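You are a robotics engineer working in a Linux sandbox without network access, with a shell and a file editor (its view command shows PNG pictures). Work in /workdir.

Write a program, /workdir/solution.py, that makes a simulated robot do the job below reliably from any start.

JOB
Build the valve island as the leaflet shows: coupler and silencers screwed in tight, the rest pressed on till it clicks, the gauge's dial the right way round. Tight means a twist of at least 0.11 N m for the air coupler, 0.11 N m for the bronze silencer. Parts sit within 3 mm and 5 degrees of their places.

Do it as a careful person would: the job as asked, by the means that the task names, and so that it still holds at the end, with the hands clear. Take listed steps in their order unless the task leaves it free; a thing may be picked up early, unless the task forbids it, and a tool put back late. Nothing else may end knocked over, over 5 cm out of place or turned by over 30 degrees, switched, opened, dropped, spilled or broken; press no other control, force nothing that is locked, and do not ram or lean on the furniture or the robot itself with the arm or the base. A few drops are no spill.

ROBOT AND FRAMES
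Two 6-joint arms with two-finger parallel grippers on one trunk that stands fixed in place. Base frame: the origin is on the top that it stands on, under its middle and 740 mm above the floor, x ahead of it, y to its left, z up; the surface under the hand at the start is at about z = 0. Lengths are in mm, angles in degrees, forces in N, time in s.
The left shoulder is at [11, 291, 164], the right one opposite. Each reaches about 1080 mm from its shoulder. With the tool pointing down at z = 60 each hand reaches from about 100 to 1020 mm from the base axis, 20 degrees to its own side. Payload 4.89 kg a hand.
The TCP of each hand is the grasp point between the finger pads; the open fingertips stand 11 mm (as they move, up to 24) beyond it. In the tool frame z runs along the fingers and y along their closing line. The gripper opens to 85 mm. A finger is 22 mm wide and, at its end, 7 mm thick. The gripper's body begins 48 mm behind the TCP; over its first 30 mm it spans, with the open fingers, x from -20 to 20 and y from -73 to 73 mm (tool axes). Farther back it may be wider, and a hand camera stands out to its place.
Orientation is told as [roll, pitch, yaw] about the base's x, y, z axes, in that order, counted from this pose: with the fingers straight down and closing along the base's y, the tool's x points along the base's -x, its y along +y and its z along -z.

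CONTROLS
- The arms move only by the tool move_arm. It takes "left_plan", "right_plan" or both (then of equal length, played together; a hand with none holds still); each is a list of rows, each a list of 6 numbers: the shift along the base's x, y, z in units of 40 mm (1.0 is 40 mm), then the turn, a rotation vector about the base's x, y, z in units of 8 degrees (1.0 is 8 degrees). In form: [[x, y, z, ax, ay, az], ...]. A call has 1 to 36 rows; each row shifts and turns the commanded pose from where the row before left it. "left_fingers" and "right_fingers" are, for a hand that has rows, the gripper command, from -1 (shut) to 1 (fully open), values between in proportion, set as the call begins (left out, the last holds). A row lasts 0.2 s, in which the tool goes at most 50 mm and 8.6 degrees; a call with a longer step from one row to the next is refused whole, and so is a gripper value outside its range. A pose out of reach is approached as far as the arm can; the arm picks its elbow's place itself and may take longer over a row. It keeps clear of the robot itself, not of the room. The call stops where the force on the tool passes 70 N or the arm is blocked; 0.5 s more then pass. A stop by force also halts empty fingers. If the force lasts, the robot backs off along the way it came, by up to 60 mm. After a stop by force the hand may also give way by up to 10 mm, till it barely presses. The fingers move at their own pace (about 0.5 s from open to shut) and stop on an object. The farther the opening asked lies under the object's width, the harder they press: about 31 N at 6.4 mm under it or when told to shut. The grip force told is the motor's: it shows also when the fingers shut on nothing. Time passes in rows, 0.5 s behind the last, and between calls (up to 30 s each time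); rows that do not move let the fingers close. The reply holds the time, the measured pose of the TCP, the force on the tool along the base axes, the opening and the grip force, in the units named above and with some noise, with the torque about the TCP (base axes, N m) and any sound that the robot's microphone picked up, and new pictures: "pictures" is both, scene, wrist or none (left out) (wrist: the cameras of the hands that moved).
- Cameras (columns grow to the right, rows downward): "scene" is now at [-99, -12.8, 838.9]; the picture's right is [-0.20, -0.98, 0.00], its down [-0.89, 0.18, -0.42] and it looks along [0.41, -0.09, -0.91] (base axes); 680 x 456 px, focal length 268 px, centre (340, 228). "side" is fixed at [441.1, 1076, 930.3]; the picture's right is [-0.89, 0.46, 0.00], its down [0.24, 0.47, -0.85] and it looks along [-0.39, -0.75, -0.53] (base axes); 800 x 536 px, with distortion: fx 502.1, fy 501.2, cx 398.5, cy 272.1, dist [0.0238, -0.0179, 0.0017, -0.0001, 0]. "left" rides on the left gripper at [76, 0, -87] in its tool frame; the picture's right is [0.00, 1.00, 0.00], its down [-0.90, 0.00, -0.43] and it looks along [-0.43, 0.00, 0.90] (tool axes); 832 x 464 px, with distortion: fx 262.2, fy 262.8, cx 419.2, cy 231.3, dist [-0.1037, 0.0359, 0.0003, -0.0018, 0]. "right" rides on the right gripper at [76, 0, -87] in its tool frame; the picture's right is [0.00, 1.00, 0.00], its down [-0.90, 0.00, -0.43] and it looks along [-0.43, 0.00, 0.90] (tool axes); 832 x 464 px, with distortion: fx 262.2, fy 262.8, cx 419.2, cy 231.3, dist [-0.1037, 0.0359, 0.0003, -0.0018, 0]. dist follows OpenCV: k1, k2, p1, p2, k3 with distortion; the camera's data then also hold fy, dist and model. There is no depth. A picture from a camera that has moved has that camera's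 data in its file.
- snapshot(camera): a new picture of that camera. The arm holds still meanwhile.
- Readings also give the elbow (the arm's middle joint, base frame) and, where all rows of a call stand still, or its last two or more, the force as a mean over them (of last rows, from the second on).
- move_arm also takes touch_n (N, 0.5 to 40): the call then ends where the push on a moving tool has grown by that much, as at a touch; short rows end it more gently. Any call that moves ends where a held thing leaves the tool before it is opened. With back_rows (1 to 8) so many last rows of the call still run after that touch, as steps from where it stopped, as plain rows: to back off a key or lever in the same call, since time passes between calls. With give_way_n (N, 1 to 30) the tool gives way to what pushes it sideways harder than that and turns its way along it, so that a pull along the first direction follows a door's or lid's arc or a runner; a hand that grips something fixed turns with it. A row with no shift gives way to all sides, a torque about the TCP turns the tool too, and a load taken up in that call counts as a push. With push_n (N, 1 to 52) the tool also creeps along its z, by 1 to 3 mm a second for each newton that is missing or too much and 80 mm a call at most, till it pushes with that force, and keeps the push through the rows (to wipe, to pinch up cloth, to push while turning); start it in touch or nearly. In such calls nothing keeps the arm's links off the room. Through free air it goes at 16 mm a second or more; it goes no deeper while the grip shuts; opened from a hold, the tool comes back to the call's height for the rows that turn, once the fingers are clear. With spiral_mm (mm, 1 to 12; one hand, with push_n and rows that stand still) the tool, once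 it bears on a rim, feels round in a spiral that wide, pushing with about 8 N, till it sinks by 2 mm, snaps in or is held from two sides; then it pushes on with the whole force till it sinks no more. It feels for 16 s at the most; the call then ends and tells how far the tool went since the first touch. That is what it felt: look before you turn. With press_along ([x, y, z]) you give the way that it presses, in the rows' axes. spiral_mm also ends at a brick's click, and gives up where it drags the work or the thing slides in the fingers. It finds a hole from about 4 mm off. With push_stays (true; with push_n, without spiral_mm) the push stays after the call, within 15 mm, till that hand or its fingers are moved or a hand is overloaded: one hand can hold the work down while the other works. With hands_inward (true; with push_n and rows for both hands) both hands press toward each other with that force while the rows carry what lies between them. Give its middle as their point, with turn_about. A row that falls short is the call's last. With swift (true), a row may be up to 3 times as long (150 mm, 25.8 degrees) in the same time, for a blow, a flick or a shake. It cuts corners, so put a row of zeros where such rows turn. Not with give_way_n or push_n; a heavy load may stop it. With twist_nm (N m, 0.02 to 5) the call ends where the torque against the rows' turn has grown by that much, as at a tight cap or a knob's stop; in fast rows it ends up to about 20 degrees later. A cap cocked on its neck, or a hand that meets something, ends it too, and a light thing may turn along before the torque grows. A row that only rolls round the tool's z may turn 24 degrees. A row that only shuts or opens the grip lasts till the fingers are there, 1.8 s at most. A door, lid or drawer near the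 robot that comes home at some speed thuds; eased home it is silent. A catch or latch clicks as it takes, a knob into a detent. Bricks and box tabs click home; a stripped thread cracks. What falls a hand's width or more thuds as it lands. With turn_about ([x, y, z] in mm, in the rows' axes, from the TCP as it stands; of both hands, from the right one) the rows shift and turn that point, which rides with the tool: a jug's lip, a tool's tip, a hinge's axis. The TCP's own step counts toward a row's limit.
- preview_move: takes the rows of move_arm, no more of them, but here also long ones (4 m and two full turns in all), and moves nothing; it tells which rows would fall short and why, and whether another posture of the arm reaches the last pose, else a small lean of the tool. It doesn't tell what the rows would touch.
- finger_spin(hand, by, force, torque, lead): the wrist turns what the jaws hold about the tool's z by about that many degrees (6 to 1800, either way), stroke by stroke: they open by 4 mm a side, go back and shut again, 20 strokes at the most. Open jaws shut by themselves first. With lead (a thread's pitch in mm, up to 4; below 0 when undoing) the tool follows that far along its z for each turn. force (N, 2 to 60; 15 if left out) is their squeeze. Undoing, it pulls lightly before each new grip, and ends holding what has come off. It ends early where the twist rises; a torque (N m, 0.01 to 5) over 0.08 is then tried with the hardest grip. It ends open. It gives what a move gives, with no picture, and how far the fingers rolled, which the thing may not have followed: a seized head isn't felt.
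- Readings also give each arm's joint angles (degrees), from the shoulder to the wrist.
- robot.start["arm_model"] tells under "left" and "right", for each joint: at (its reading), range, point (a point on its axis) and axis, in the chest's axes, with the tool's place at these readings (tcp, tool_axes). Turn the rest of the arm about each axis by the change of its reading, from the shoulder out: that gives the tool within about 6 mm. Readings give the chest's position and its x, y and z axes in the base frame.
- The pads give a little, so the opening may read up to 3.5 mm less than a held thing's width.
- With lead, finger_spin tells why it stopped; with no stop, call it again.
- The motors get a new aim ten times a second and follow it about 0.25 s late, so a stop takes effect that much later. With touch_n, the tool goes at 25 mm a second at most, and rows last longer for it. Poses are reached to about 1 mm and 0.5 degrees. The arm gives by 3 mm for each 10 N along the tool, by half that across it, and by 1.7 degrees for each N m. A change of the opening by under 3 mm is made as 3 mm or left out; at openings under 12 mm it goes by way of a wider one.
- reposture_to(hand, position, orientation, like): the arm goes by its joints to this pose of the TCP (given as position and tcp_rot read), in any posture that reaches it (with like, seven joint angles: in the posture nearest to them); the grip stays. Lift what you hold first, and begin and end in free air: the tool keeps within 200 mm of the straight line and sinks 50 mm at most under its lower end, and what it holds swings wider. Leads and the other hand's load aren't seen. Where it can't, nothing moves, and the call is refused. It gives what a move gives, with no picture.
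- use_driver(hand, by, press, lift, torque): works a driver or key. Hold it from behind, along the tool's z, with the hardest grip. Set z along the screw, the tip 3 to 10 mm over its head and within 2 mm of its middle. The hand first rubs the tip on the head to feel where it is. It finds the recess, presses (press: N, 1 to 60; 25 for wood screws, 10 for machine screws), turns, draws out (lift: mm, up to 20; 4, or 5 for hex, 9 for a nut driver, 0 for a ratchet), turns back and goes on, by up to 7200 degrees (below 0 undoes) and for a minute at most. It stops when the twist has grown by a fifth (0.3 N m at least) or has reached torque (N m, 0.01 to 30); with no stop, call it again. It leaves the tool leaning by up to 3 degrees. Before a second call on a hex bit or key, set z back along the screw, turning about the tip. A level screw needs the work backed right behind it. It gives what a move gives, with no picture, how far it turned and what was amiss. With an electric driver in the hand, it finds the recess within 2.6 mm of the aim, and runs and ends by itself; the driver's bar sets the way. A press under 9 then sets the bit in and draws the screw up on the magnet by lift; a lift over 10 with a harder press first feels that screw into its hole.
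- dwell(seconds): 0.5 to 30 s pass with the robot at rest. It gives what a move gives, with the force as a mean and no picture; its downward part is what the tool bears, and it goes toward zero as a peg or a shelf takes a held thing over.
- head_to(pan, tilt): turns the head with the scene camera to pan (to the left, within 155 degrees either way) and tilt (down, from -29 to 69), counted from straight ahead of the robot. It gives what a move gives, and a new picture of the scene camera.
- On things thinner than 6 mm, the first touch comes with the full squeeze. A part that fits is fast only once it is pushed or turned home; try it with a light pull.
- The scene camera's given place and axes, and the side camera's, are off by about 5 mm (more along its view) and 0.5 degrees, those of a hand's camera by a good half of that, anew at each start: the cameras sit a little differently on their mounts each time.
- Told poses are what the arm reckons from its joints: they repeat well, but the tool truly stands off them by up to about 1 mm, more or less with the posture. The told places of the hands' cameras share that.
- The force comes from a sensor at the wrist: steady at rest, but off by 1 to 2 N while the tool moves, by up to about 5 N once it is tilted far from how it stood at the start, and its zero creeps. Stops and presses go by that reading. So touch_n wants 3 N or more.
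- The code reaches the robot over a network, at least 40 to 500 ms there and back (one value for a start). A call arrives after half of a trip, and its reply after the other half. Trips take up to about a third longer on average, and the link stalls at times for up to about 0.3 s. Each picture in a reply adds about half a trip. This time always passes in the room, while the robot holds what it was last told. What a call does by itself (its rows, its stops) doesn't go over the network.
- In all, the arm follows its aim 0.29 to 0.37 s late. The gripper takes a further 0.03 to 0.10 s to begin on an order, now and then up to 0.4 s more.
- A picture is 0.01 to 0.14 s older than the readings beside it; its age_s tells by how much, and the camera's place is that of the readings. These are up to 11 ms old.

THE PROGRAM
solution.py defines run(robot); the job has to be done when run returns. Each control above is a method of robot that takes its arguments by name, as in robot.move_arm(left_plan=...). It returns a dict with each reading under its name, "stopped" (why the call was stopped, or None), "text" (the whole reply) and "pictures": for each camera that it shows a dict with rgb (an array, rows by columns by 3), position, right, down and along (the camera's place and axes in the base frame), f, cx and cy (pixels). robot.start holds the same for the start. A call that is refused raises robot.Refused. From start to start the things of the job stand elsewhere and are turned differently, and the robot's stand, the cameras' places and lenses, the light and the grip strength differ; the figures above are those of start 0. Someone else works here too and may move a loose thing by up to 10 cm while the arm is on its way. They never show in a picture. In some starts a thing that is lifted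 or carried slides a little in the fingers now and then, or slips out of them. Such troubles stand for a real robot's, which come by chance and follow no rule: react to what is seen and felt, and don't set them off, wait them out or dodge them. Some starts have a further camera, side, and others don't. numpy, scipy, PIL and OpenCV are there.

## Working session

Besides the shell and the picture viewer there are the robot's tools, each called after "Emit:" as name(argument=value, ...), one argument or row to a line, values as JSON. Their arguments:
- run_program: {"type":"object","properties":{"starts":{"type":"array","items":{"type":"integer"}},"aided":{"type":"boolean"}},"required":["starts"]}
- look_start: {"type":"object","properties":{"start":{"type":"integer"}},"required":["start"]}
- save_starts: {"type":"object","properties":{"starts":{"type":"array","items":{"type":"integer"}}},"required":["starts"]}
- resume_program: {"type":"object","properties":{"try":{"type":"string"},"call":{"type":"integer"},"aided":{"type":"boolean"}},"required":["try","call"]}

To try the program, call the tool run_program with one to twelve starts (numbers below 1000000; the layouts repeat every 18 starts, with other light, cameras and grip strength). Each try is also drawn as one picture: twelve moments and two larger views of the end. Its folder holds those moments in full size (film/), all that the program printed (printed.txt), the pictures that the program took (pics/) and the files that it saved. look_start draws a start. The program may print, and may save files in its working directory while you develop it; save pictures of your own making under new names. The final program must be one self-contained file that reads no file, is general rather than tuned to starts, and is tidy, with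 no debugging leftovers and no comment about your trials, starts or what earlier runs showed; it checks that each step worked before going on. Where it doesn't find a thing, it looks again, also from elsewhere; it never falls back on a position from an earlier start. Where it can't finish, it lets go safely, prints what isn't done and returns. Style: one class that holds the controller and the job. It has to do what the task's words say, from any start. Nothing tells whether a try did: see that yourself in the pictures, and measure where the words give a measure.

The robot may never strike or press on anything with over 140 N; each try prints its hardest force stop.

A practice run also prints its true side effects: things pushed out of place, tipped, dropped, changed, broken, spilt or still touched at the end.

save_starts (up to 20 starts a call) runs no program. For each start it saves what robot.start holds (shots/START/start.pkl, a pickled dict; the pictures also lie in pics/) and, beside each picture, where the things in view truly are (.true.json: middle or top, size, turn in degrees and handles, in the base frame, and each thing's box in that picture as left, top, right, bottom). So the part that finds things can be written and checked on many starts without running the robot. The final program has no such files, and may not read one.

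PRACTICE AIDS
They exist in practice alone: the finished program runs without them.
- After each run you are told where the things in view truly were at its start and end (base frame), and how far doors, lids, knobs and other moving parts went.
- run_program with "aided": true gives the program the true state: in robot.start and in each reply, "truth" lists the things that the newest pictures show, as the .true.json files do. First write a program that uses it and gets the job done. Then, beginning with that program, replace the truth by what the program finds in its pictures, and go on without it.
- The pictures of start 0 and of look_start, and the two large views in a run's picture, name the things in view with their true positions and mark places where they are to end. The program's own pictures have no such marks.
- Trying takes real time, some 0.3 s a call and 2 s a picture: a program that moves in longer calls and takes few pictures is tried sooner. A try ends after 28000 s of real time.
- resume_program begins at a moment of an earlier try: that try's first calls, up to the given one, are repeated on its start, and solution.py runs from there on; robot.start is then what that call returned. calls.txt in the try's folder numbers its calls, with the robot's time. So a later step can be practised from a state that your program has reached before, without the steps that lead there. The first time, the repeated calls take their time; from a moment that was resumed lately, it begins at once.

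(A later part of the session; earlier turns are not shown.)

Emit:
run_program(
  starts=[0,1,7,11],
  aided=true,
)

```text
start 0: the program ran to its end; ended at 2141 s after 806 calls; force stops 0; side effects: none; picture: runs/012_start0/film.png
truly, at the start (base frame, mm): air coupler middle [323.0, -284.0, 11.0], turned -114.0 degrees; bronze silencer middle [362.0, -370.0, 34.0], turned 90.0 degrees; bronze silencer middle [416.0, -442.0, 10.0], turned -100.0 degrees; orange solenoid valve middle [469.0, 284.0, 12.0], turned 149.0 degrees; blue solenoid valve middle [173.0, 204.0, 12.0], turned -28.0 degrees; green solenoid valve middle [198.0, 305.0, 12.0], turned -121.0 degrees; blue solenoid valve middle [297.0, 220.0, 12.0], turned 127.0 degrees; green solenoid valve middle [436.0, 116.0, 12.0], turned 88.0 degrees; push-in fitting middle [452.0, -46.0, 8.0], turned -101.0 degrees; push-in fitting middle [424.0, -262.0, 8.0], turned -7.0 degrees; push-in fitting middle [480.0, -349.0, 8.0], turned -180.0 degrees; push-in fitting middle [160.0, -204.0, 8.0], turned -142.0 degrees; push-in fitting middle [349.0, -506.0, 8.0], turned 113.0 degrees; pressure gauge middle [300.0, -417.0, 28.0], turned -90.0 degrees; leaflet middle [618.0, -62.0, 133.0], turned -88.0 degrees
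truly, at the end (base frame, mm): air coupler middle [276.0, 58.0, 53.0], turned 165.0 degrees; bronze silencer middle [278.0, -238.0, 50.0], turned 48.0 degrees; bronze silencer middle [344.0, -238.0, 50.0], turned 74.0 degrees; orange solenoid valve middle [330.0, 10.0, 62.0], turned -90.0 degrees; blue solenoid valve middle [330.0, -40.0, 62.0], turned -89.0 degrees; green solenoid valve middle [330.0, -190.0, 62.0], turned -90.0 degrees; blue solenoid valve middle [330.0, -140.0, 62.0], turned -90.0 degrees; green solenoid valve middle [330.0, -90.0, 62.0], turned -90.0 degrees; push-in fitting middle [270.0, -40.0, 42.0], turned -7.0 degrees; push-in fitting middle [270.0, -140.0, 42.0], turned 7.0 degrees; push-in fitting middle [270.0, 10.0, 42.0], turned 111.0 degrees; push-in fitting middle [270.0, -190.0, 42.0], turned -168.0 degrees; push-in fitting middle [270.0, -90.0, 42.0], turned 153.0 degrees; pressure gauge middle [344.0, 58.0, 44.0], turned -87.0 degrees

start 1: the program ran to its end; ended at 2105 s after 867 calls; force stops 0; side effects: none; picture: runs/012_start1/film.png
truly, at the start (base frame, mm): air coupler middle [454.0, -247.0, 11.0], turned 26.0 degrees; bronze silencer middle [408.0, -283.0, 10.0], turned 31.0 degrees; bronze silencer middle [367.0, -350.0, 10.0], turned -99.0 degrees; orange solenoid valve middle [369.0, 395.0, 12.0], turned -152.0 degrees; blue solenoid valve middle [129.0, 235.0, 12.0], turned 108.0 degrees; green solenoid valve middle [225.0, 293.0, 12.0], turned -143.0 degrees; blue solenoid valve middle [427.0, 276.0, 12.0], turned 5.0 degrees; green solenoid valve middle [509.0, 352.0, 12.0], turned -7.0 degrees; push-in fitting middle [431.0, -79.0, 8.0], turned 69.0 degrees; push-in fitting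 middle [158.0, -266.0, 8.0], turned -175.0 degrees; push-in fitting middle [440.0, -145.0, 8.0], turned 31.0 degrees; push-in fitting middle [173.0, -20.0, 8.0], turned -84.0 degrees; push-in fitting middle [215.0, 66.0, 8.0], turned 118.0 degrees; pressure gauge middle [203.0, -425.0, 19.0], turned -23.0 degrees; leaflet middle [610.0, -16.0, 133.0], turned -92.0 degrees; leaflet middle [599.0, 740.0, 133.0], turned -90.0 degrees
truly, at the end (base frame, mm): air coupler middle [276.0, 158.0, 53.0], turned -70.0 degrees; bronze silencer middle [278.0, -138.0, 50.0], turned -119.0 degrees; bronze silencer middle [344.0, -138.0, 50.0], turned 100.0 degrees; orange solenoid valve middle [330.0, 110.0, 62.0], turned -90.0 degrees; blue solenoid valve middle [330.0, -40.0, 62.0], turned -90.0 degrees; green solenoid valve middle [330.0, 10.0, 62.0], turned -90.0 degrees; blue solenoid valve middle [330.0, 60.0, 62.0], turned -90.0 degrees; green solenoid valve middle [330.0, -90.0, 62.0], turned -90.0 degrees; push-in fitting middle [270.0, 60.0, 42.0], turned -2.0 degrees; push-in fitting middle [270.0, 10.0, 42.0], turned -41.0 degrees; push-in fitting middle [270.0, 110.0, 42.0], turned -139.0 degrees; push-in fitting middle [130.0, 120.0, 50.0], turned 122.0 degrees; push-in fitting middle [130.0, 120.0, 17.0], turned 108.0 degrees; pressure gauge middle [203.0, -425.0, 19.0], turned -23.0 degrees

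start 7: the program ran to its end; ended at 2178 s after 967 calls; force stops 0; side effects: none; picture: runs/012_start7/film.png
truly, at the start (base frame, mm): air coupler middle [353.0, -424.0, 11.0], turned -120.0 degrees; bronze silencer middle [388.0, -520.0, 10.0], turned -35.0 degrees; bronze silencer middle [371.0, -590.0, 10.0], turned -163.0 degrees; orange solenoid valve middle [423.0, 153.0, 12.0], turned -158.0 degrees; blue solenoid valve middle [181.0, -19.0, 12.0], turned -58.0 degrees; green solenoid valve middle [241.0, 137.0, 12.0], turned -107.0 degrees; blue solenoid valve middle [380.0, -66.0, 12.0], turned -44.0 degrees; green solenoid valve middle [481.0, 12.0, 12.0], turned -159.0 degrees; push-in fitting middle [402.0, -316.0, 8.0], turned 3.0 degrees; push-in fitting middle [343.0, -510.0, 8.0], turned -94.0 degrees; push-in fitting middle [98.0, -615.0, 8.0], turned 101.0 degrees; push-in fitting middle [17.0, -282.0, 8.0], turned -40.0 degrees; push-in fitting middle [403.0, -216.0, 8.0], turned 46.0 degrees; pressure gauge middle [304.0, -661.0, 19.0], turned -8.0 degrees; leaflet middle [556.0, -288.0, 133.0], turned -87.0 degrees
truly, at the end (base frame, mm): air coupler middle [226.0, -92.0, 53.0], turned 179.0 degrees; bronze silencer middle [228.0, -388.0, 50.0], turned -40.0 degrees; bronze silencer middle [294.0, -388.0, 50.0], turned -19.0 degrees; orange solenoid valve middle [280.0, -140.0, 62.0], turned -90.0 degrees; blue solenoid valve middle [280.0, -190.0, 62.0], turned -90.0 degrees; green solenoid valve middle [280.0, -340.0, 62.0], turned -90.0 degrees; blue solenoid valve middle [280.0, -290.0, 62.0], turned -90.0 degrees; green solenoid valve middle [280.0, -239.0, 62.0], turned -90.0 degrees; push-in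 fitting middle [220.0, -140.0, 42.0], turned -143.0 degrees; push-in fitting middle [220.0, -290.0, 42.0], turned -62.0 degrees; push-in fitting middle [220.0, -240.0, 42.0], turned 111.0 degrees; push-in fitting middle [220.0, -340.0, 42.0], turned 51.0 degrees; push-in fitting middle [220.0, -190.0, 42.0], turned -161.0 degrees; pressure gauge middle [294.0, -92.0, 44.0], turned -89.0 degrees

start 11: the program ran to its end; ended at 2173 s after 1048 calls; force stops 0; side effects: none; picture: runs/012_start11/film.png
truly, at the start (base frame, mm): air coupler middle [371.0, -702.0, 11.0], turned -21.0 degrees; bronze silencer middle [365.0, -749.0, 10.0], turned -1.0 degrees; bronze silencer middle [338.0, -841.0, 10.0], turned -57.0 degrees; orange solenoid valve middle [201.0, -184.0, 12.0], turned 163.0 degrees; blue solenoid valve middle [26.0, -218.0, 12.0], turned -9.0 degrees; green solenoid valve middle [74.0, -108.0, 12.0], turned -127.0 degrees; blue solenoid valve middle [298.0, -148.0, 26.0], turned -72.0 degrees; green solenoid valve middle [385.0, -250.0, 12.0], turned 155.0 degrees; push-in fitting middle [450.0, -714.0, 8.0], turned -83.0 degrees; push-in fitting middle [314.0, -900.0, 8.0], turned 139.0 degrees; push-in fitting middle [371.0, -354.0, 8.0], turned -18.0 degrees; push-in fitting middle [423.0, -846.0, 8.0], turned -79.0 degrees; pressure gauge middle [250.0, -767.0, 28.0], turned -90.0 degrees; leaflet middle [552.0, -427.0, 133.0], turned -91.0 degrees; thumb nut middle [260.0, 202.0, 151.0], turned -90.0 degrees; burnt punch middle [230.0, 55.0, 35.0], turned 90.0 degrees
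truly, at the end (base frame, mm): air coupler middle [226.0, -292.0, 53.0], turned 106.0 degrees; bronze silencer middle [228.0, -588.0, 50.0], turned 146.0 degrees; bronze silencer middle [294.0, -588.0, 50.0], turned -167.0 degrees; orange solenoid valve middle [280.0, -340.0, 62.0], turned -90.0 degrees; blue solenoid valve middle [280.0, -390.0, 62.0], turned -90.0 degrees; green solenoid valve middle [280.0, -540.0, 62.0], turned -90.0 degrees; blue solenoid valve middle [280.0, -490.0, 62.0], turned -90.0 degrees; green solenoid valve middle [280.0, -440.0, 62.0], turned -90.0 degrees; push-in fitting middle [439.0, -730.0, 17.0], turned -113.0 degrees; push-in fitting middle [220.0, -490.0, 42.0], turned 171.0 degrees; push-in fitting middle [220.0, -340.0, 43.0], turned 7.0 degrees; push-in fitting middle [220.0, -390.0, 42.0], turned -72.0 degrees; push-in fitting middle [220.0, -440.0, 42.0], turned -166.0 degrees; pressure gauge middle [250.0, -767.0, 28.0], turned -90.0 degrees
```

```bash
cd /workdir; grep -v '^    #' runs/012_start1/out.txt | cut -c1-230 | tail -60
```

```text
      truth fitting [('push-in fitting', array([-0.9,  0.1, -0. ]))]
1600 plan = [fitting right w16 gap31 cost97 pick[170.1  -2.1  23.6] lean60 place[121.8 133.5  34.9] lean30 grip[15.6  0.  35.2] ] (cpu 1.2, #644)
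1622 pick = True (cpu 0.1, #654)
1636 put_down = True (cpu 0.1, #661)
1636 choose = <fitting [129.6 120.   17. ] t0 y120 L1.00> (cpu 0.0, #661)
1636 plan = [fitting right w16 gap31 cost6 pick[129.6 120.   40.7] lean0 place[269.5  59.7  65.7] lean0 grip[ 0.  0. 41.] FINAL] (cpu 0.5, #661)
1636 > inspect [129.6 120.   17. ] right
1646 inspect =  (cpu 0.6, #665)
1646 choose = <fitting [429.9 -79.6   8. ] t90 y-45 L0.84> (cpu 0.0, #665)
1646 plan = [fitting right w16 gap31 cost83 pick[429.4 -81.   27.5] lean8 place[450.   40.8  27.2] lean8 grip[19.5  0.  18.8] ] (cpu 6.7, #665)
1646 > inspect [429.9 -79.6   8. ] right
1662 inspect = <fitting [430.1 -79.9   8. ] t90 y27 L0.80> (cpu 0.5, #669)
      truth fitting [('push-in fitting', array([-0.9, -0.9, -0. ]))]
1662 plan = [fitting right w16 gap31 cost79 pick[429.5 -81.4  27.5] lean7 place[449.  -79.2  27.2] lean7 grip[19.5  0.  18.8] ] (cpu 5.1, #669)
1686 pick = True (cpu 0.0, #679)
1701 put_down = True (cpu 0.1, #685)
1701 choose = <fitting [449.2 -80.7   7.8] t90 y-126 L1.00> (cpu 0.0, #685)
1701 plan = [fitting right w16 gap31 cost53 pick[447.5 -68.2  27.7] lean37 place[ 445.7 -100.3   29.7] lean52 grip[19.9  0.  29.9] ] (cpu 2.5, #685)
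1701 > inspect [449.2 -80.7   7.8] right
1711 inspect = <fitting [452.6 -81.5   8. ] t90 y-127 L0.78> (cpu 0.5, #689)
      truth fitting [('push-in fitting', array([-0.4, -0.5, -0. ]))]
1711 plan = [fitting right w16 gap31 cost53 pick[450.  -63.8  23.6] lean60 place[446.5 -96.   34.9] lean30 grip[15.6  0.  35.2] ] (cpu 2.3, #689)
1732 pick = True (cpu 0.1, #699)
1748 put_down = True (cpu 0.4, #707)
1748 choose = <fitting [449.2 -80.7  17. ] t0 y-100 L1.00> (cpu 0.0, #707)
1748 plan = [fitting right w16 gap31 cost6 pick[449.2 -80.7  40.7] lean0 place[269.5  59.7  65.7] lean0 grip[ 0.  0. 41.] FINAL] (cpu 0.8, #707)
1748 > inspect [449.2 -80.7  17. ] right
1757 inspect = <fitting [448.7 -81.3  17.2] t0 y0 L0.49> (cpu 0.6, #711)
      truth fitting [('push-in fitting', array([-0.3, -0.3,  0.2]))]
1757 plan = [fitting right w16 gap31 cost4 pick[448.7 -81.3  41. ] lean0 place[269.5  59.7  65.7] lean0 grip[ 0.  0. 41.] FINAL] (cpu 0.9, #711)
1773 pick = True (cpu 0.0, #720)
1795 resists = True (cpu 0.0, #728)
1798 fit = True (cpu 0.1, #730)
1798 do_step = True (cpu 35.9, #730)
1798 > do_step fitting [-40.   0.  25.]
1798 choose = <fitting [ 157.4 -266.2    8. ] t90 y152 L0.71> (cpu 0.0, #730)
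1798 plan = [fitting right w16 gap31 cost48 pick[ 173.5 -264.3   25.4] lean52 place[ 132.  -142.9   33.2] lean38 grip[17.4  0.  33.4] ] (cpu 1.5, #730)
1798 > inspect [ 157.4 -266.2    8. ] right
1809 inspect = <fitting [ 157.3 -265.9    8. ] t90 y147 L0.71> (cpu 0.5, #734)
      truth fitting [('push-in fitting', array([-0.7,  0.1, -0. ]))]
1809 plan = [fitting right w16 gap31 cost53 pick[ 173.4 -264.6   25.4] lean52 place[ 142.4 -131.2   33.2] lean38 grip[17.4  0.  33.4] ] (cpu 1.3, #734)
1828 pick = True (cpu 0.0, #744)
1846 put_down = True (cpu 0.0, #752)
1846 choose = <fitting [ 129.1 -120.    17. ] t0 y-40 L1.00> (cpu 0.0, #752)
1846 plan = [fitting right w16 gap31 cost6 pick[ 129.1 -120.    40.7] lean0 place[269.4   9.7  65.7] lean0 grip[ 0.  0. 41.] FINAL] (cpu 0.6, #752)
1846 > inspect [ 129.1 -120.    17. ] right
1856 inspect = <fitting [ 129.1 -120.    17.2] t0 y0 L0.60> (cpu 0.5, #756)
      truth fitting [('push-in fitting', array([-0.9, -0. ,  0.2]))]
1856 plan = [fitting right w16 gap31 cost4 pick[ 129.1 -120.    41. ] lean0 place[269.4   9.7  65.7] lean0 grip[ 0.  0. 41.] FINAL] (cpu 0.6, #756)
1874 pick = True (cpu 0.0, #766)
1894 resists = True (cpu 0.0, #774)
1897 fit = True (cpu 0.0, #776)
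1897 do_step = True (cpu 5.2, #776)
1897 > do_step fitting [-40. -50.  25.]
1959 survey = <gauge [ 201.9 -425.4   18.6] t0 y67 L0.40> (cpu 4.2, #809)
2096 survey = <gauge [ 202.6 -425.6   18.6] t0 y64 L0.53> (cpu 7.2, #866)
2096 choose = None (cpu 11.5, #866)
2096 do_step = False (cpu 11.5, #866)
Not fitted: fitting, fitting, gauge
END 2104.8 cpu 113.651822338 fitted 11
```

View /workdir/runs/012_start0/film.png

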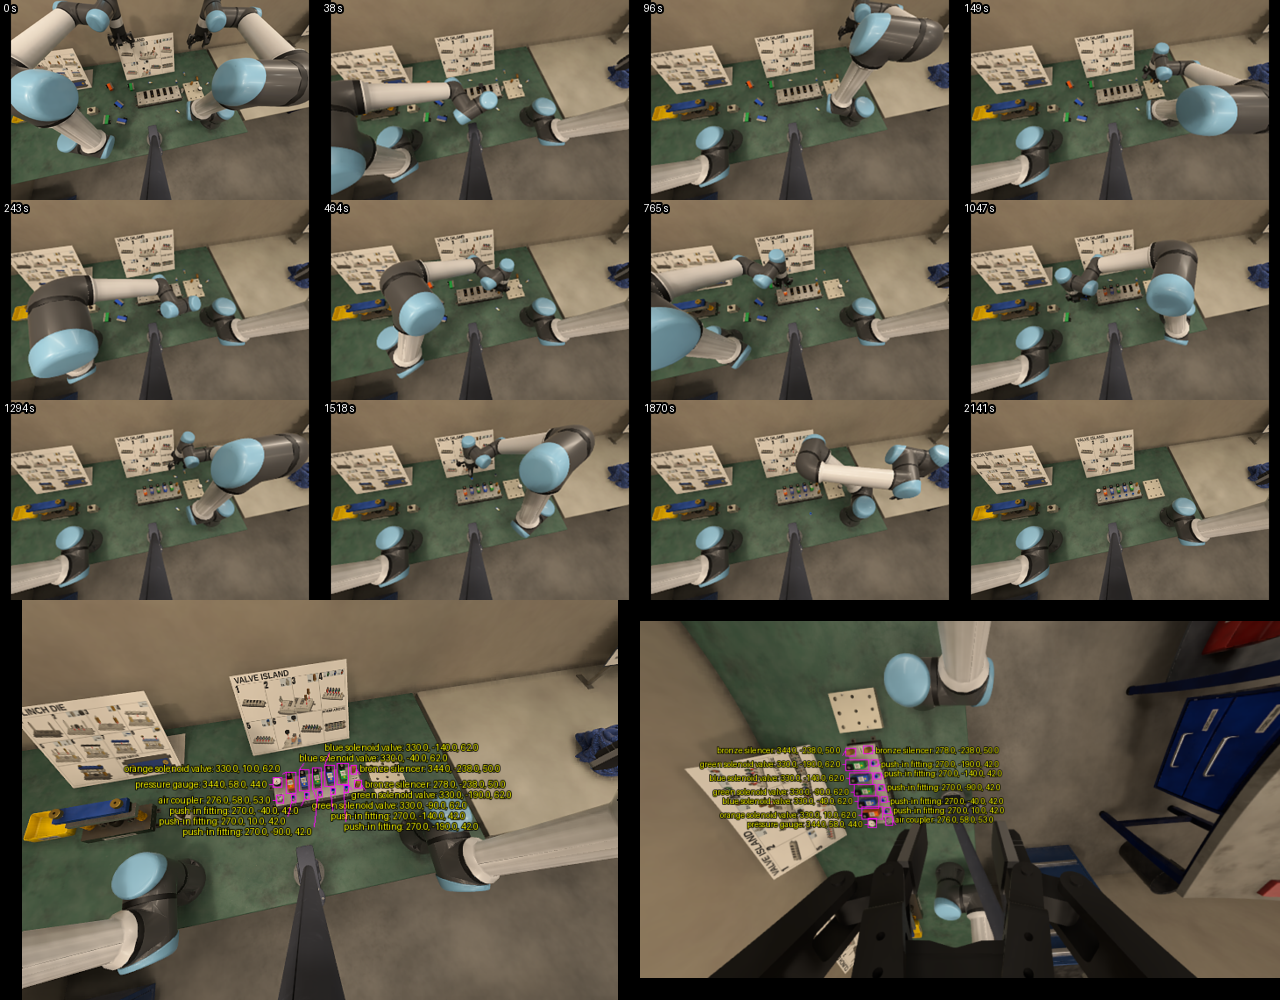

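```bash
cd /workdir; f=runs/012_start0/out.txt; grep -n -v '^    #' $f | cut -c1-200 | grep -E 'do_step|survey|calib|NOROUTE|recover|False|None' | head -50; awk '/do_step coupler/,/do_step = /' $f | cut -c1-330 | tail -32
```

```text
20:47 calibrate = True (cpu 1.8, #17)
34:84 calibrate = True (cpu 1.9, #30)
63:136 survey = <orange valve [469.9 284.4  12. ] t90 y21 L0.68> <blue valve [172.8 202.9  12. ] t90 y-114 L0.75> <blue valve [296.4 220.5  12. ] t90 y41 L0.71> <green valve [198.2 304.5  12. ] t90 y1
64:136 > do_step coupler [-34. 148.  30.]
150:354 do_step = True (cpu 5.7, #118)
151:354 > do_step silencer [ -32. -148.   29.]
185:487 do_step = True (cpu 1.2, #141)
186:487 > do_step silencer [  34. -148.   29.]
249:654 do_step = True (cpu 2.1, #184)
250:654 > do_step orange valve [ 20. 100.  36.]
312:765 do_step = True (cpu 2.8, #228)
313:765 > do_step blue valve [20. 50. 36.]
381:885 resists = False (cpu 0.0, #275)
388:899 do_step = True (cpu 4.7, #279)
389:899 > do_step green valve [20.  0. 36.]
451:998 do_step = True (cpu 4.5, #322)
452:998 > do_step blue valve [ 20. -50.  36.]
510:1096 resists = False (cpu 0.0, #364)
518:1107 do_step = True (cpu 4.5, #369)
519:1107 > do_step green valve [  20. -100.   36.]
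578:1206 resists = False (cpu 0.0, #412)
585:1216 do_step = True (cpu 4.3, #416)
586:1216 > do_step fitting [-40. 100.  25.]
715:1447 do_step = True (cpu 25.1, #505)
716:1447 > do_step fitting [-40.  50.  25.]
780:1557 do_step = True (cpu 9.0, #551)
781:1557 > do_step fitting [-40.   0.  25.]
877:1721 do_step = True (cpu 8.7, #617)
878:1721 > do_step fitting [-40. -50.  25.]
911:1781 survey = <fitting [ 130.9 -141.2   17.2] t0 y0 L0.49> <fitting [ 450.7 -260.5   17.2] t0 y0 L0.42> <gauge [ 300.  -417.5   28.6] t0 y-2 L0.71> (cpu 4.0, #649)
949:1848 resists = False (cpu 0.0, #675)
956:1861 do_step = True (cpu 7.5, #679)
957:1861 > do_step fitting [ -40. -100.   25.]
992:1922 survey = <fitting [ 130.7 -141.4   17.2] t0 y0 L0.48> <gauge [ 300.1 -417.7   28.6] t0 y-1 L0.61> (cpu 4.3, #713)
1041:2019 survey = <fitting [ 131.3 -140.7   17.2] t0 y0 L0.44> <gauge [ 300.2 -417.5   28.6] t0 y-1 L0.64> (cpu 5.1, #757)
1075:2077 do_step = True (cpu 12.3, #781)
1076:2077 > do_step gauge [ 34.  148.   25.5]
1110:2134 do_step = True (cpu 2.1, #805)
    #97 242 move l n2 d[0. 0. 0.] {'left_fingers': np.float64(-0.29)} -> p[162.8 -73.1  29.8] r[  0.4 -37.3  59.6] F[-0.2  0.7  2. ] g29.9  {"left joints allow a turn about the tool's z of": [310.0, -30.0]}
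    #98 243 move l n3 d[ 0.  0. 55.]  -> p[163.1 -72.6  84.5] r[  0.4 -37.2  59.6] F[-0.4  0.2  1.7] g29.9  {"left joints allow a turn about the tool's z of": [310.0, -30.0]}
243 put_down = True (cpu 0.0, #98)
243 choose = <coupler [170.1 -60.5  24. ] t0 y-120 L1.00> (cpu 0.0, #98)
243 plan = [coupler left w22 gap37 cost6 pick[170.1 -60.5  37.3] lean0 place[275.9  58.1  67.1] lean0 grip[ 0.   0.  36.8] FINAL] (cpu 0.1, #98)
243 > inspect [170.1 -60.5  24. ] left
    #99 246 move l n5 d[36.2 63.2 12.1] {'left_fingers': 1.0} -> p[199.2  -9.6  97.4] r[-0.3 -0.3 60.2] F[-0.2  0.2  0.2] g85.3  {"left joints allow a turn about the tool's z of": [290.0, -60.0]}
    #100 snap
    #101 252 move l n19 d[-29.  -90.1   9.8] {'left_fingers': 1.0} -> p[170.6 -99.6 107.1] r[  0.2 -12.  -90. ] F[0.6 0.6 0.4] g85.3  {"left joints allow a turn about the tool's z of": [140.0, -200.0]}
    #102 snap
252 inspect = <coupler [169.9 -61.1  23.5] t0 y0 L0.65> (cpu 0.4, #102)
      truth coupler [('air coupler', array([-0.1, -0.1, -0.5]))]
252 plan = [coupler left w22 gap37 cost4 pick[169.9 -61.1  36.8] lean0 place[275.9  58.1  67.1] lean0 grip[ 0.   0.  36.8] FINAL] (cpu 0.1, #102)
    #103 254 move l n2 d[ -0.3  38.4 -15. ] {'left_fingers': np.float64(-0.13)} -> p[170.3 -61.4  92.1] r[  0.   -0.1 -89.9] F[ 0.  -0.1  1. ] g37.2  {"left joints allow a turn about the tool's z of": [140.0, -200.0]}
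    #104 256 move l n1 d[-0.4  0.3 -0.3]  -> p[169.4 -61.2  92.1] r[  0.1   0.  -89.9] F[ 0.8 -0.2  0.3] g37.2  {"left joints allow a turn about the tool's z of": [140.0, -200.0]}
    #105 257 move l n1 d[ 0.5  0.1 -0.3]  -> p[170.5 -61.5  91. ] r[  0.    0.  -90.4] F[1.2 0.2 0.1] g37.2  {"left joints allow a turn about the tool's z of": [140.0, -200.0]}
    #106 258 move l n1 d[-0.6  0.4  0.8]  -> p[169.6 -60.5  92.1] r[  0.    0.  -89.9] F[ 0.6 -0.3  0.2] g37.2  {"left joints allow a turn about the tool's z of": [140.0, -200.0]}
    #107 262 move l n3 d[  0.3  -0.6 -55.3] {'touch_n': 6} -> p[169.8 -61.   37. ] r[  0.    0.1 -89.9] F[0.6 0.2 0.2] g37.2  {"left joints allow a turn about the tool's z of": [140.0, -200.0]}
    #108 264 move l n2 d[0. 0. 0.] {'left_fingers': -1.0} -> p[169.7 -61.   37. ] r[  0.    0.  -89.9] F[0.3 0.4 0.2] g21.3  {"left joints allow a turn about the tool's z of": [140.0, -200.0]}
    #109 265 move l n3 d[ 0.  0. 55.]  -> p[169.8 -60.8  91.9] r[  0.    0.1 -89.9] F[ 0.3  0.3 -0.4] g21.3  {"left joints allow a turn about the tool's z of": [140.0, -200.0]}
265 pick = True (cpu 0.0, #109)
    #110 269 move l n10 d[106.1 118.5  30.9]  -> p[275.9  57.1 122.5] r[  0.1   0.2 -14.9] F[-0.2 -0.2 -0.7] g21.3  {"left joints allow a turn about the tool's z of": [200.0, -150.0]}
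    #111 270 move l n1 d[ 0.   1.  -0.4]  -> p[276.3  58.1 122.6] r[ -0.4  -0.3 -14.9] F[ 0.4  0.1 -0.3] g21.3  {"left joints allow a turn about the tool's z of": [200.0, -150.0]}
    #112 271 move l n1 d[-0.4 -0.  -0.5]  -> p[275.5  58.2 121.4] r[  0.2   0.4 -14.9] F[0.5 0.1 0. ] g21.3  {"left joints allow a turn about the tool's z of": [200.0, -150.0]}
    #113 273 move l n1 d[ 0.4 -0.1  0.7]  -> p[276.5  57.9 122.4] r[  0.3  -0.2 -14.9] F[ 0.2  0.5 -0.5] g21.3  {"left joints allow a turn about the tool's z of": [200.0, -150.0]}
    #114 276 move l n2 d[ -0.6   0.2 -41.3] {'touch_n': 5} -> p[275.4  58.3  81.9] r[ -0.2  -0.2 -14.9] F[ 0.1 -0.4 -0.1] g21.3  {"left joints allow a turn about the tool's z of": [200.0, -150.0]}
    #115 278 move l n8 d[  0.5  -0.2 -17.8] {'touch_n': 4} -> p[276.   58.3  70.1] r[ -0.1  -0.1 -14.9] F[ 1.1 -0.3  0.7] g21.3 stopped in row 7 (left hand): the force on the tool changed by as much as was asked; the commanded pose now lies on the row's line, as far along as the tool got {"left joints allow a turn about the tool
    #116 350 fing l n1 d[0 0 0] {'by': 1800, 'lead': 1.5, 'torque': 0.2} -> p[276.3  58.8  65.4] r[  -0.2   -0.2 -135.6] F[ 0.6  0.  -0.1] g32.5 the twist at the wrist rose to the torque asked for {'fingers rolled': 1021.0, 'strokes': 8}
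    #117 352 move l n2 d[0. 0. 0.] {'left_fingers': np.float64(-0.25)} -> p[276.3  58.8  65.4] r[  -0.2   -0.2 -135.6] F[ 0.7  0.2 -0.2] g32.5  {"left joints allow a turn about the tool's z of": [80.0, -270.0]}
    #118 354 move l n3 d[ 0.  0. 55.]  -> p[276.4  58.7 120.5] r[  -0.1   -0.2 -135.6] F[0.3 0.6 0.2] g32.5  {"left joints allow a turn about the tool's z of": [80.0, -270.0]}
354 fit = True (cpu 0.1, #118)
354 do_step = True (cpu 5.7, #118)
```

```bash
cd /workdir; for s in 1 7 11; do echo == $s; grep -v '^    #' runs/012_start$s/out.txt | cut -c1-150 | grep -E 'NOROUTE|recover|= False|= None|inspect =  |clearing' ; done; ls runs/012_start1; du -sh runs
```

```text
== 1
1024 pick = False (cpu 0.1, #377)
1181 fit = False (cpu 0.1, #454)
1185 recover = None (cpu 0.9, #458)
1475 resists = False (cpu 0.0, #591)
1646 inspect =  (cpu 0.6, #665)
2096 choose = None (cpu 11.5, #866)
2096 do_step = False (cpu 11.5, #866)
== 7
957 pick = False (cpu 0.1, #312)
1159 resists = False (cpu 0.0, #422)
1237 fit = False (cpu 0.0, #463)
1240 recover = None (cpu 0.7, #467)
1501 resists = False (cpu 0.0, #605)
1688 inspect =  (cpu 0.5, #702)
1776 resists = False (cpu 0.0, #746)
2110 resists = False (cpu 0.0, #937)
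== 11
692 put_down = False (cpu 0.0, #244)
696 recover = None (cpu 0.9, #248)
879 pick = False (cpu 0.0, #349)
905 put_down = False (cpu 0.2, #364)
910 recover = None (cpu 1.0, #368)
1240 put_down = False (cpu 0.0, #541)
1244 recover = None (cpu 0.6, #545)
1272 put_down = False (cpu 0.0, #559)
1276 recover = None (cpu 0.5, #563)
1609 fit = False (cpu 0.1, #739)
1613 recover = None (cpu 0.5, #743)
1694 resists = False (cpu 0.0, #787)
1817 pick = False (cpu 0.0, #847)
2167 choose = None (cpu 12.3, #1047)
2167 do_step = False (cpu 12.3, #1047)
calls.txt
film
film.png
out.txt
pics
printed.txt
solution.py
1001M	runs
```

```bash
cd /workdir; cat > sh.py <<'E'
import sys,re
# usage: sh.py run first last
f=open('runs/%s/out.txt'%sys.argv[1]).read().split('\n'); a,b=int(sys.argv[2]),int(sys.argv[3]); n=0
for l in f:
    m=re.match(r'    #(\d+)',l)
    if m: n=int(m[1])
    if a<=n<=b:
        l=re.sub(r'''"(left|right) joints allow a turn about the tool's z of": \[[^]]*\],? ?''','',l)
        l=re.sub(r'stopped in row (\d+) \(\w+ hand\): the force on the tool changed.*?got',r'TOUCH\1',l).replace('np.float64','').replace('{}','').replace("'",'')
        print(re.sub(r'\s+',' ',l)[:int(sys.argv[4]) if len(sys.argv)>4 else 330])
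E
python sh.py 012_start0 220 228; python sh.py 012_start0 270 279; python sh.py 012_start0 668 679;  python sh.py 012_start0 797 805
```

```text
 #220 743 move l n1 d[ 0.4 -0.3 -0.1] -> p[330.8 10.5 126.2] r[ 0. -0.1 0.2] F[ 1.1 0.4 -0.4] g23.9 
 #221 744 move l n1 d[-0.8 -0.3 0.3] -> p[329.6 9.7 126.9] r[ 0. -0.1 0.2] F[ 1. 0.1 -0.7] g23.9 
 #222 746 move l n1 d[ 0.4 0.5 -0.4] -> p[329.7 10.6 126.2] r[ 0. -0.1 -0.3] F[ 0.7 0.4 -0.9] g23.9 
 #223 749 move l n2 d[ 0.3 -0.4 -40.7] {touch_n: 5} -> p[330. 9.9 85.9] r[0. 0. 0.2] F[-0.2 0.2 -0.2] g23.9 
 #224 751 move l n7 d[ 0. 0.3 -17.4] {touch_n: 4} -> p[330.2 9.8 78.8] r[0. 0. 0.1] F[0.9 0.1 0.7] g23.9 TOUCH5 {stopped in row 5 (left hand): "the force on the tool changed by as much as was asked; the commanded pose now lies on the rows line, as far along as the tool got"}
 #225 760 move l n3 d[0. 0. 0.] {push_n: 30, spiral_mm: 4, press_along: [0, 0, -1]} -> p[330.3 10.1 71.1] r[0. 0.3 0.3] F[0.6 0.2 0.6] g23.9 stopped in row 3 (left hand): it sank and bears again, or is held from two sides; the commanded pose is now the measured one {the left tool went since the first touch: [0.1, 0.4, -7.4], hea
 #226 761 move l n4 d[0. 0. 4.] {touch_n: 4} -> p[330.3 10.1 71.1] r[0. 0.3 0.3] F[ 0.6 0.2 -0.2] g23.9 TOUCH4 {stopped in row 4 (left hand): "the force on the tool changed by as much as was asked; the commanded pose now lies on the rows line, as far along as the tool got"}
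761 resists = True (cpu 0.0, #226)
 #227 763 move l n2 d[0. 0. 0.] {left_fingers: (-0.25)} -> p[330.3 10.1 71.1] r[0. 0.3 0.3] F[ 0.7 -0.1 0.5] g32.0 
 #228 765 move l n3 d[ 0. 0. 55.] -> p[330.2 10.3 126. ] r[-0.1 0.2 0.3] F[0.2 0. 0. ] g32.5 
765 fit = True (cpu 0.0, #228)
765 do_step = True (cpu 2.8, #228)
765 > do_step blue valve [20. 50. 36.]
765 choose = <blue valve [296.4 220.5 12. ] t90 y41 L0.71> (cpu 0.0, #228)
765 plan = [blue valve right w64 gap79 cost66 pick[294.7 222.4 23. ] lean30 place[290. 190.6 28.6] lean60 grip[ -0. -11. 28.1] ] (cpu 0.6, #228)
765 > inspect [296.4 220.5 12. ] right
 #270 866 move r n1 d[-0.2 -0.7 0.5] -> p[330.2 -40.8 120.8] r[ 0.3 -0.4 90.2] F[ 0.3 0.2 -1. ] g64.0 
 #271 868 move r n1 d[-0.1 0.4 -0.1] -> p[330.1 -40.6 120.4] r[-0.1 0.2 89.7] F[ 0.6 0. -1. ] g64.0 
 #272 871 move r n2 d[ -0. 0.2 -40.7] {touch_n: 5} -> p[330. -40.1 80.4] r[-0.2 -0.3 90.2] F[ 1.2 -0.5 -1.2] g64.0 
 #273 873 move r n8 d[ 0.1 -0.3 -17.7] {touch_n: 4} -> p[329.6 -40.1 74.3] r[-0.2 -0.3 90.2] F[ 0.4 -0.1 -0.6] g64.0 TOUCH5 {stopped in row 5 (right hand): "the force on the tool changed by as much as was asked; the commanded pose now lies on the rows line, as far along as the tool got"}
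 #274 882 move r n3 d[0. 0. 0.] {push_n: 30, spiral_mm: 4, press_along: [0, 0, -1]} -> p[329.1 -39.7 66.5] r[-1.2 0.9 90.3] F[ 2.2 0.9 -7.2] g64.0 stopped in row 3 (right hand): it sank and bears again, or is held from two sides; the commanded pose is now the measured one {the right tool went since the first touch: [-0.6, 0.2, -
 #275 885 move r n4 d[0. 0. 4.] {touch_n: 4} -> p[329.1 -39.3 74.6] r[-1.2 0.9 90.2] F[ 0. -0.1 -1.1] g64.0 TOUCH4 {heard: pop, stopped in row 4 (right hand): "the force on the tool changed by as much as was asked; the commanded pose now lies on the rows line, as far along as the tool got"}
885 resists = False (cpu 0.0, #275)
 #276 893 move r n3 d[0. 0. 0.] {push_n: 42, spiral_mm: 4, press_along: [0, 0, -1]} -> p[330.1 -39.9 63.1] r[ 1.2 -0.5 90.6] F[0.9 0.5 1.3] g64.0 stopped in row 3 (right hand): it sank and bears again, or is held from two sides; the commanded pose is now the measured one {the right tool went since the first touch: [1.0, -0.9, -8
 #277 895 move r n4 d[0. 0. 4.] {touch_n: 4} -> p[329.8 -39.7 64. ] r[ 0.2 -0.3 90.6] F[ 0.8 -0.8 -1.2] g64.0 TOUCH4 {stopped in row 4 (right hand): "the force on the tool changed by as much as was asked; the commanded pose now lies on the rows line, as far along as the tool got"}
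895 resists = True (cpu 0.0, #277)
 #278 897 move r n2 d[0. 0. 0.] {right_fingers: (0.69)} -> p[329.9 -39.7 64. ] r[ 0.7 -0.4 90.6] F[ 0.6 -0.7 -0.5] g72.8 
 #279 899 move r n3 d[ 0. 0. 55.] -> p[329.6 -40. 118.6] r[ 0.5 -0.6 90.6] F[ 0.1 -0.5 -0.5] g72.8 
899 fit = True (cpu 0.1, #279)
899 do_step = True (cpu 4.7, #279)
899 > do_step green valve [20. 0. 36.]
899 choose = <green valve [436.7 116.1 12. ] t90 y3 L0.63> (cpu 0.0, #279)
899 plan = [green valve right w64 gap79 cost55 pick[436.5 119. 21.6] lean52 place[410. 170. 28.9] lean38 grip[-0. -9.6 28.4] ] (cpu 1.1, #279)
899 > inspect [436.7 116.1 12. ] right
 #668 1828 move r n13 d[-180.2 119.6 25.1] -> p[ 270.4 -140.3 121.2] r[-0.3 0. 15.1] F[ 0.6 0.2 -0.2] g16.1 {hardest press of base, trunk or arm so far: 81 N, stops so far: 2}
 #669 1830 move r n1 d[-0.3 -0.2 0.3] -> p[ 269.6 -140.8 121.8] r[ 0.1 -0.2 15. ] F[ 0.3 0.1 -0.4] g16.1 {hardest press of base, trunk or arm so far: 81 N, stops so far: 2}
 #670 1831 move r n1 d[ 0.5 0.3 -0.3] -> p[ 269.6 -140.8 121.9] r[ 0.1 -0.2 15. ] F[ 0.2 0.1 -0.4] g16.1 {hardest press of base, trunk or arm so far: 81 N, stops so far: 2}
 #671 1832 move r n1 d[ 0.5 0.3 -0.4] -> p[ 271. -139.7 121. ] r[-0.1 0.5 15. ] F[ 0.7 -0.5 -0.6] g16.1 {hardest press of base, trunk or arm so far: 81 N, stops so far: 2}
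 #672 1835 move r n2 d[ -0.9 -0.8 -39.5] {touch_n: 5} -> p[ 270.2 -140.5 81.4] r[ 0.1 -0.1 15. ] F[0. 0.4 0.1] g16.1 {hardest press of base, trunk or arm so far: 81 N, stops so far: 2}
 #673 1838 move r n8 d[ -0.1 0. -17.9] {touch_n: 4} -> p[ 270.4 -140.2 72.4] r[ 0.1 -0.1 15. ] F[ 0.4 0.8 -0.7] g16.1 TOUCH7 {hardest press of base, trunk or arm so far: 81 N, stops so far: 2, stopped in row 7 (right hand): "the force on the tool changed by as much as was asked; the commanded pose now lies on the rows line, as f
 #674 1846 move r n3 d[0. 0. 0.] {push_n: 30, spiral_mm: 4, press_along: [0, 0, -1]} -> p[ 269.5 -139.3 67.3] r[-1. -1. 15.4] F[ 0.8 0.5 -0.3] g15.6 stopped in row 3 (right hand): it sank and bears again, or is held from two sides; the commanded pose is now the measured one {the right tool went since the first touch: [-0.7, 1.0,
 #675 1848 move r n4 d[0. 0. 4.] {touch_n: 4} -> p[ 269.4 -139.4 71.6] r[-1. -1. 15.4] F[ 0.8 -0.3 -1.2] g15.6 {hardest press of base, trunk or arm so far: 81 N, stops so far: 2}
1848 resists = False (cpu 0.0, #675)
 #676 1855 move r n3 d[0. 0. 0.] {push_n: 42, spiral_mm: 4, press_along: [0, 0, -1]} -> p[ 269.9 -140.1 60.3] r[ 0. -1.3 15.8] F[1. 0.5 1.4] g15.6 stopped in row 3 (right hand): it sank and bears again, or is held from two sides; the commanded pose is now the measured one {the right tool went since the first touch: [0.1, -0.7, -
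 #677 1857 move r n4 d[0. 0. 4.] {touch_n: 4} -> p[ 270. -140.1 60.3] r[ 0.1 -1.3 15.8] F[ 0. 0.1 -0.5] g15.6 TOUCH4 {hardest press of base, trunk or arm so far: 81 N, stops so far: 2, stopped in row 4 (right hand): "the force on the tool changed by as much as was asked; the commanded pose now lies on the rows line, as far along
1857 resists = True (cpu 0.0, #677)
 #678 1859 move r n2 d[0. 0. 0.] {right_fingers: (-0.44)} -> p[ 269.9 -140.1 60.2] r[ 0. -1.3 15.8] F[ 0.3 0. -0.2] g24.4 {hardest press of base, trunk or arm so far: 81 N, stops so far: 2}
 #679 1861 move r n3 d[ 0. 0. 55.] -> p[ 270. -139.9 115.1] r[ 0.1 -1.4 15.8] F[ 0.6 -0.1 -0.7] g24.4 {hardest press of base, trunk or arm so far: 81 N, stops so far: 2}
1861 fit = True (cpu 0.1, #679)
1861 do_step = True (cpu 7.5, #679)
1861 > do_step fitting [ -40. -100. 25.]
 #797 2113 move r n1 d[ 0.5 -0. 0.6] -> p[344.2 57.5 124.1] r[ 0.1 0.2 -120.1] F[ 0.1 -0.5 -0.5] g32.5 {hardest press of base, trunk or arm so far: 81 N, stops so far: 2}
 #798 2115 move r n1 d[-0.2 0.1 0.4] -> p[344.3 57.5 124.2] r[ 0.1 0.2 -120.1] F[ 0.6 -0.7 -0.6] g32.5 {hardest press of base, trunk or arm so far: 81 N, stops so far: 2}
 #799 2116 move r n1 d[-0.3 0.1 0.3] -> p[344.4 57.6 124.1] r[ -0.2 -0.4 -120.1] F[ 0.5 0. -0.9] g32.5 {hardest press of base, trunk or arm so far: 81 N, stops so far: 2}
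 #800 2119 move r n2 d[ -0.4 -0. -40.1] {touch_n: 5} -> p[344. 58.3 84.6] r[ 0.1 0.2 -120.1] F[ 0.8 -0.3 -0.9] g32.5 {hardest press of base, trunk or arm so far: 81 N, stops so far: 2}
 #801 2121 move r n8 d[ 0. -0.7 -18.1] {touch_n: 4} -> p[343.2 58.2 77.8] r[ 0. 0.1 -119.6] F[-0.7 -0.2 0. ] g32.5 TOUCH5 {hardest press of base, trunk or arm so far: 81 N, stops so far: 2, stopped in row 5 (right hand): "the force on the tool changed by as much as was asked; the commanded pose now lies on the rows line, as far 
 #802 2129 move r n3 d[0. 0. 0.] {push_n: 30, spiral_mm: 4, press_along: [0, 0, -1]} -> p[343.1 56.7 69. ] r[ -0.6 2.2 -119.7] F[0.9 2.2 0. ] g32.5 stopped in row 3 (right hand): it sank and bears again, or is held from two sides; the commanded pose is now the measured one {the right tool went since the first touch: [-0.3, -1.2,
 #803 2130 move r n4 d[0. 0. 4.] {touch_n: 4} -> p[343.1 56.8 69. ] r[ -0.7 2.2 -119.8] F[ 2.2 0.6 -2.6] g32.5 TOUCH4 {hardest press of base, trunk or arm so far: 81 N, stops so far: 2, stopped in row 4 (right hand): "the force on the tool changed by as much as was asked; the commanded pose now lies on the rows line, as far alon
2130 resists = True (cpu 0.0, #803)
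 #804 2132 move r n2 d[0. 0. 0.] {right_fingers: (-0.04)} -> p[343.1 56.7 69. ] r[ -0.7 2.2 -119.8] F[ 0.5 -0.2 -0.9] g41.1 {hardest press of base, trunk or arm so far: 81 N, stops so far: 2}
 #805 2134 move r n3 d[ 0. 0. 55.] -> p[343.3 56.8 123.3] r[ -0.6 2.2 -119.8] F[ 0.6 0.3 -1.9] g41.1 {hardest press of base, trunk or arm so far: 81 N, stops so far: 2}
2134 fit = True (cpu 0.1, #805)
2134 do_step = True (cpu 2.1, #805)
```

```bash
cd /workdir; for s in 0 1 7 11; do echo == $s; python sh.py 012_start$s 0 2000 900 | grep -E 'spiral|resists|do_step [a-z]|pop|thud|crack' | sed -E 's/move . n3 d\[0. 0. 0.\]//; s/, spiral_mm: 4, press_along: \[0, 0, -1\]//; s/stopped in row 3 \((left|right) hand\): //; s/; the commanded pose is now the measured one//; s/, stopped in row.*//; s/it sank and bears again, or is held from two sides/SANK/g; s/the (left|right) tool went since the first touch/went/; s/hardest press of base, trunk or arm so far: [0-9]+ N, stops so far: [0-9]//' | sed -E 's/\(cpu.*//; s/ \{[^{]*SANK.*//' | cut -c1-190 | grep -v 'resists = True'; done | head -120
```

```text
== 0
136 > do_step coupler [-34. 148. 30.]
354 > do_step silencer [ -32. -148. 29.]
 #137 398 
487 > do_step silencer [ 34. -148. 29.]
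654 > do_step orange valve [ 20. 100. 36.]
 #225 760 
765 > do_step blue valve [20. 50. 36.]
 #274 882 
 #275 885 move r n4 d[0. 0. 4.] {touch_n: 4} -> p[329.1 -39.3 74.6] r[-1.2 0.9 90.2] F[ 0. -0.1 -1.1] g64.0 TOUCH4 {heard: pop
885 resists = False 
 #276 893 
899 > do_step green valve [20. 0. 36.]
 #319 993 
998 > do_step blue valve [ 20. -50. 36.]
 #363 1094 
 #364 1096 move r n4 d[0. 0. 4.] {touch_n: 4} -> p[ 329.8 -139.4 74.1] r[ 0.4 -0.9 -90. ] F[-0.9 0.2 0.3] g64.0 {heard: pop}
1096 resists = False 
 #365 1100 
1107 > do_step green valve [ 20. -100. 36.]
 #411 1204 
 #412 1206 move r n4 d[0. 0. 4.] {touch_n: 4} -> p[ 329.9 -191.4 74. ] r[ 0.2 -1.8 90.6] F[-0.8 0.3 -0.8] g64.0 {heard: pop, }
1206 resists = False 
 #413 1211 
1216 > do_step fitting [-40. 100. 25.]
 #502 1441 
1447 > do_step fitting [-40. 50. 25.]
 #548 1551 
1557 > do_step fitting [-40. 0. 25.]
 #614 1716 
1721 > do_step fitting [-40. -50. 25.]
 #674 1846 
1848 resists = False 
 #676 1855 
1861 > do_step fitting [ -40. -100. 25.]
 #778 2072 
2077 > do_step gauge [ 34. 148. 25.5]
 #802 2129 
== 1
125 > do_step coupler [-34. 148. 30.]
281 > do_step silencer [ -32. -148. 29.]
447 > do_step silencer [ 34. -148. 29.]
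 #200 576 
660 > do_step orange valve [ 20. 100. 36.]
 #245 747 
752 > do_step blue valve [20. 50. 36.]
 #290 843 
848 > do_step green valve [20. 0. 36.]
 #336 943 
948 > do_step blue valve [ 20. -50. 36.]
 #479 1232 
1236 > do_step green valve [ 20. -100. 36.]
 #544 1373 
1378 > do_step fitting [-40. 100. 25.]
 #590 1474 
1475 resists = False 
 #592 1483 
1488 > do_step fitting [-40. 50. 25.]
 #727 1794 
1798 > do_step fitting [-40. 0. 25.]
 #773 1892 
1897 > do_step fitting [-40. -50. 25.]
== 7
123 > do_step coupler [-34. 148. 30.]
283 > do_step silencer [ -32. -148. 29.]
620 > do_step silencer [ 34. -148. 29.]
 #225 741 
811 > do_step orange valve [ 20. 100. 36.]
 #270 890 
895 > do_step blue valve [20. 50. 36.]
 #375 1071 
1075 > do_step green valve [20. 0. 36.]
 #421 1157 
 #422 1159 move r n4 d[0. 0. 4.] {touch_n: 4} -> p[ 279.9 -237.8 72.3] r[-0.5 2.4 90.3] F[-3.3 -0.4 6.7] g64.0 TOUCH4 {heard: pop
1159 resists = False 
 #423 1167 
1171 > do_step blue valve [ 20. -50. 36.]
 #488 1281 
1286 > do_step green valve [ 20. -100. 36.]
 #535 1366 
1370 > do_step fitting [-40. 100. 25.]
 #604 1499 
1501 resists = False 
 #606 1507 
1511 > do_step fitting [-40. 50. 25.]
 #674 1633 
1637 > do_step fitting [-40. 0. 25.]
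 #745 1775 
1776 resists = False 
 #747 1783 
1787 > do_step fitting [-40. -50. 25.]
 #811 1901 
1905 > do_step fitting [ -40. -100. 25.]
 #936 2108 
2110 resists = False 
 #938 2116 
2120 > do_step gauge [ 34. 148. 25.5]
 #963 2170 
== 11
134 > do_step coupler [-34. 148. 30.]
 #111 234 
319 > do_step silencer [ -32. -148. 29.]
 #159 402 
474 > do_step silencer [ 34. -148. 29.]
 #205 550 
634 > do_step orange valve [ 20. 100. 36.]
 #328 838 
843 > do_step blue valve [20. 50. 36.]
 #364 905 move l n17 d[80.2 6.9 6.3] -> p[ 34.8 -197.3 126.2] r[-10.1 -31.8 178. ] F[ 0.1 -0.4 -1.6] g0.0 stopped in row 5 (left hand): the held thing left the tool {heard: thud
 #411 989 
993 > do_step green valve [20. 0. 36.]
 #456 1071 
1075 > do_step blue valve [ 20. -50. 36.]
 #524 1194 
1198 > do_step green valve [ 20. -100. 36.]
 #630 1402 
1406 > do_step fitting [-40. 100. 25.]
 #676 1486 
 #677 1488 move r n4 d[0. 0. 4.] {touch_n: 4} -> p[ 226.7 -340.3 63.3] r[ -0.8 -15.9 -179.7] F[-0.6 -0.6 3.7] g16.0 TOUCH3 {heard: pop, "the force on the tool changed by as much as was asked
1490 > do_step fitting [-40. 50. 25.]
```

```bash
cd /workdir; for s in 0 1 7 11; do echo == $s; python sh.py 012_start$s 0 2000 900 | grep -E 'hardest' | awk '{match($0,/hardest[^}]*stops so far: [0-9]+/); k=substr($0,RSTART,RLENGTH); if(k!=p){print substr($0,1,420)}; p=k}'; done
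```

```text
== 0
 #379 1132 move r n1 d[-0. -1.6 -6.1] -> p[196. 295.4 36.7] r[ -0.4 -45.7 82.7] F[-0.6 -0.6 -1.6] g79.3 stopped in row 1 (right hand): the arm was blocked (forearm on something outside); the commanded pose is now the measured one {the right forearm leant on something, up to 81 N: , hardest press of base, trunk or arm so far: 81 N, stops so far: 1, stopped in row 1 (right hand): the arm was blocked (forearm on somethi
 #381 1135 move r n1 d[ 0.2 1.1 -2.1] -> p[195.1 291.1 32.6] r[ -0.4 -45.2 82.6] F[-0.6 -0.4 -1.7] g79.3 stopped in row 1 (right hand): the arm was blocked (forearm on something outside); the commanded pose is now the measured one {the right forearm leant on something, up to 70 N: , hardest press of base, trunk or arm so far: 81 N, stops so far: 2, stopped in row 1 (right hand): the arm was blocked (forearm on someth
== 1
== 7
== 11
```

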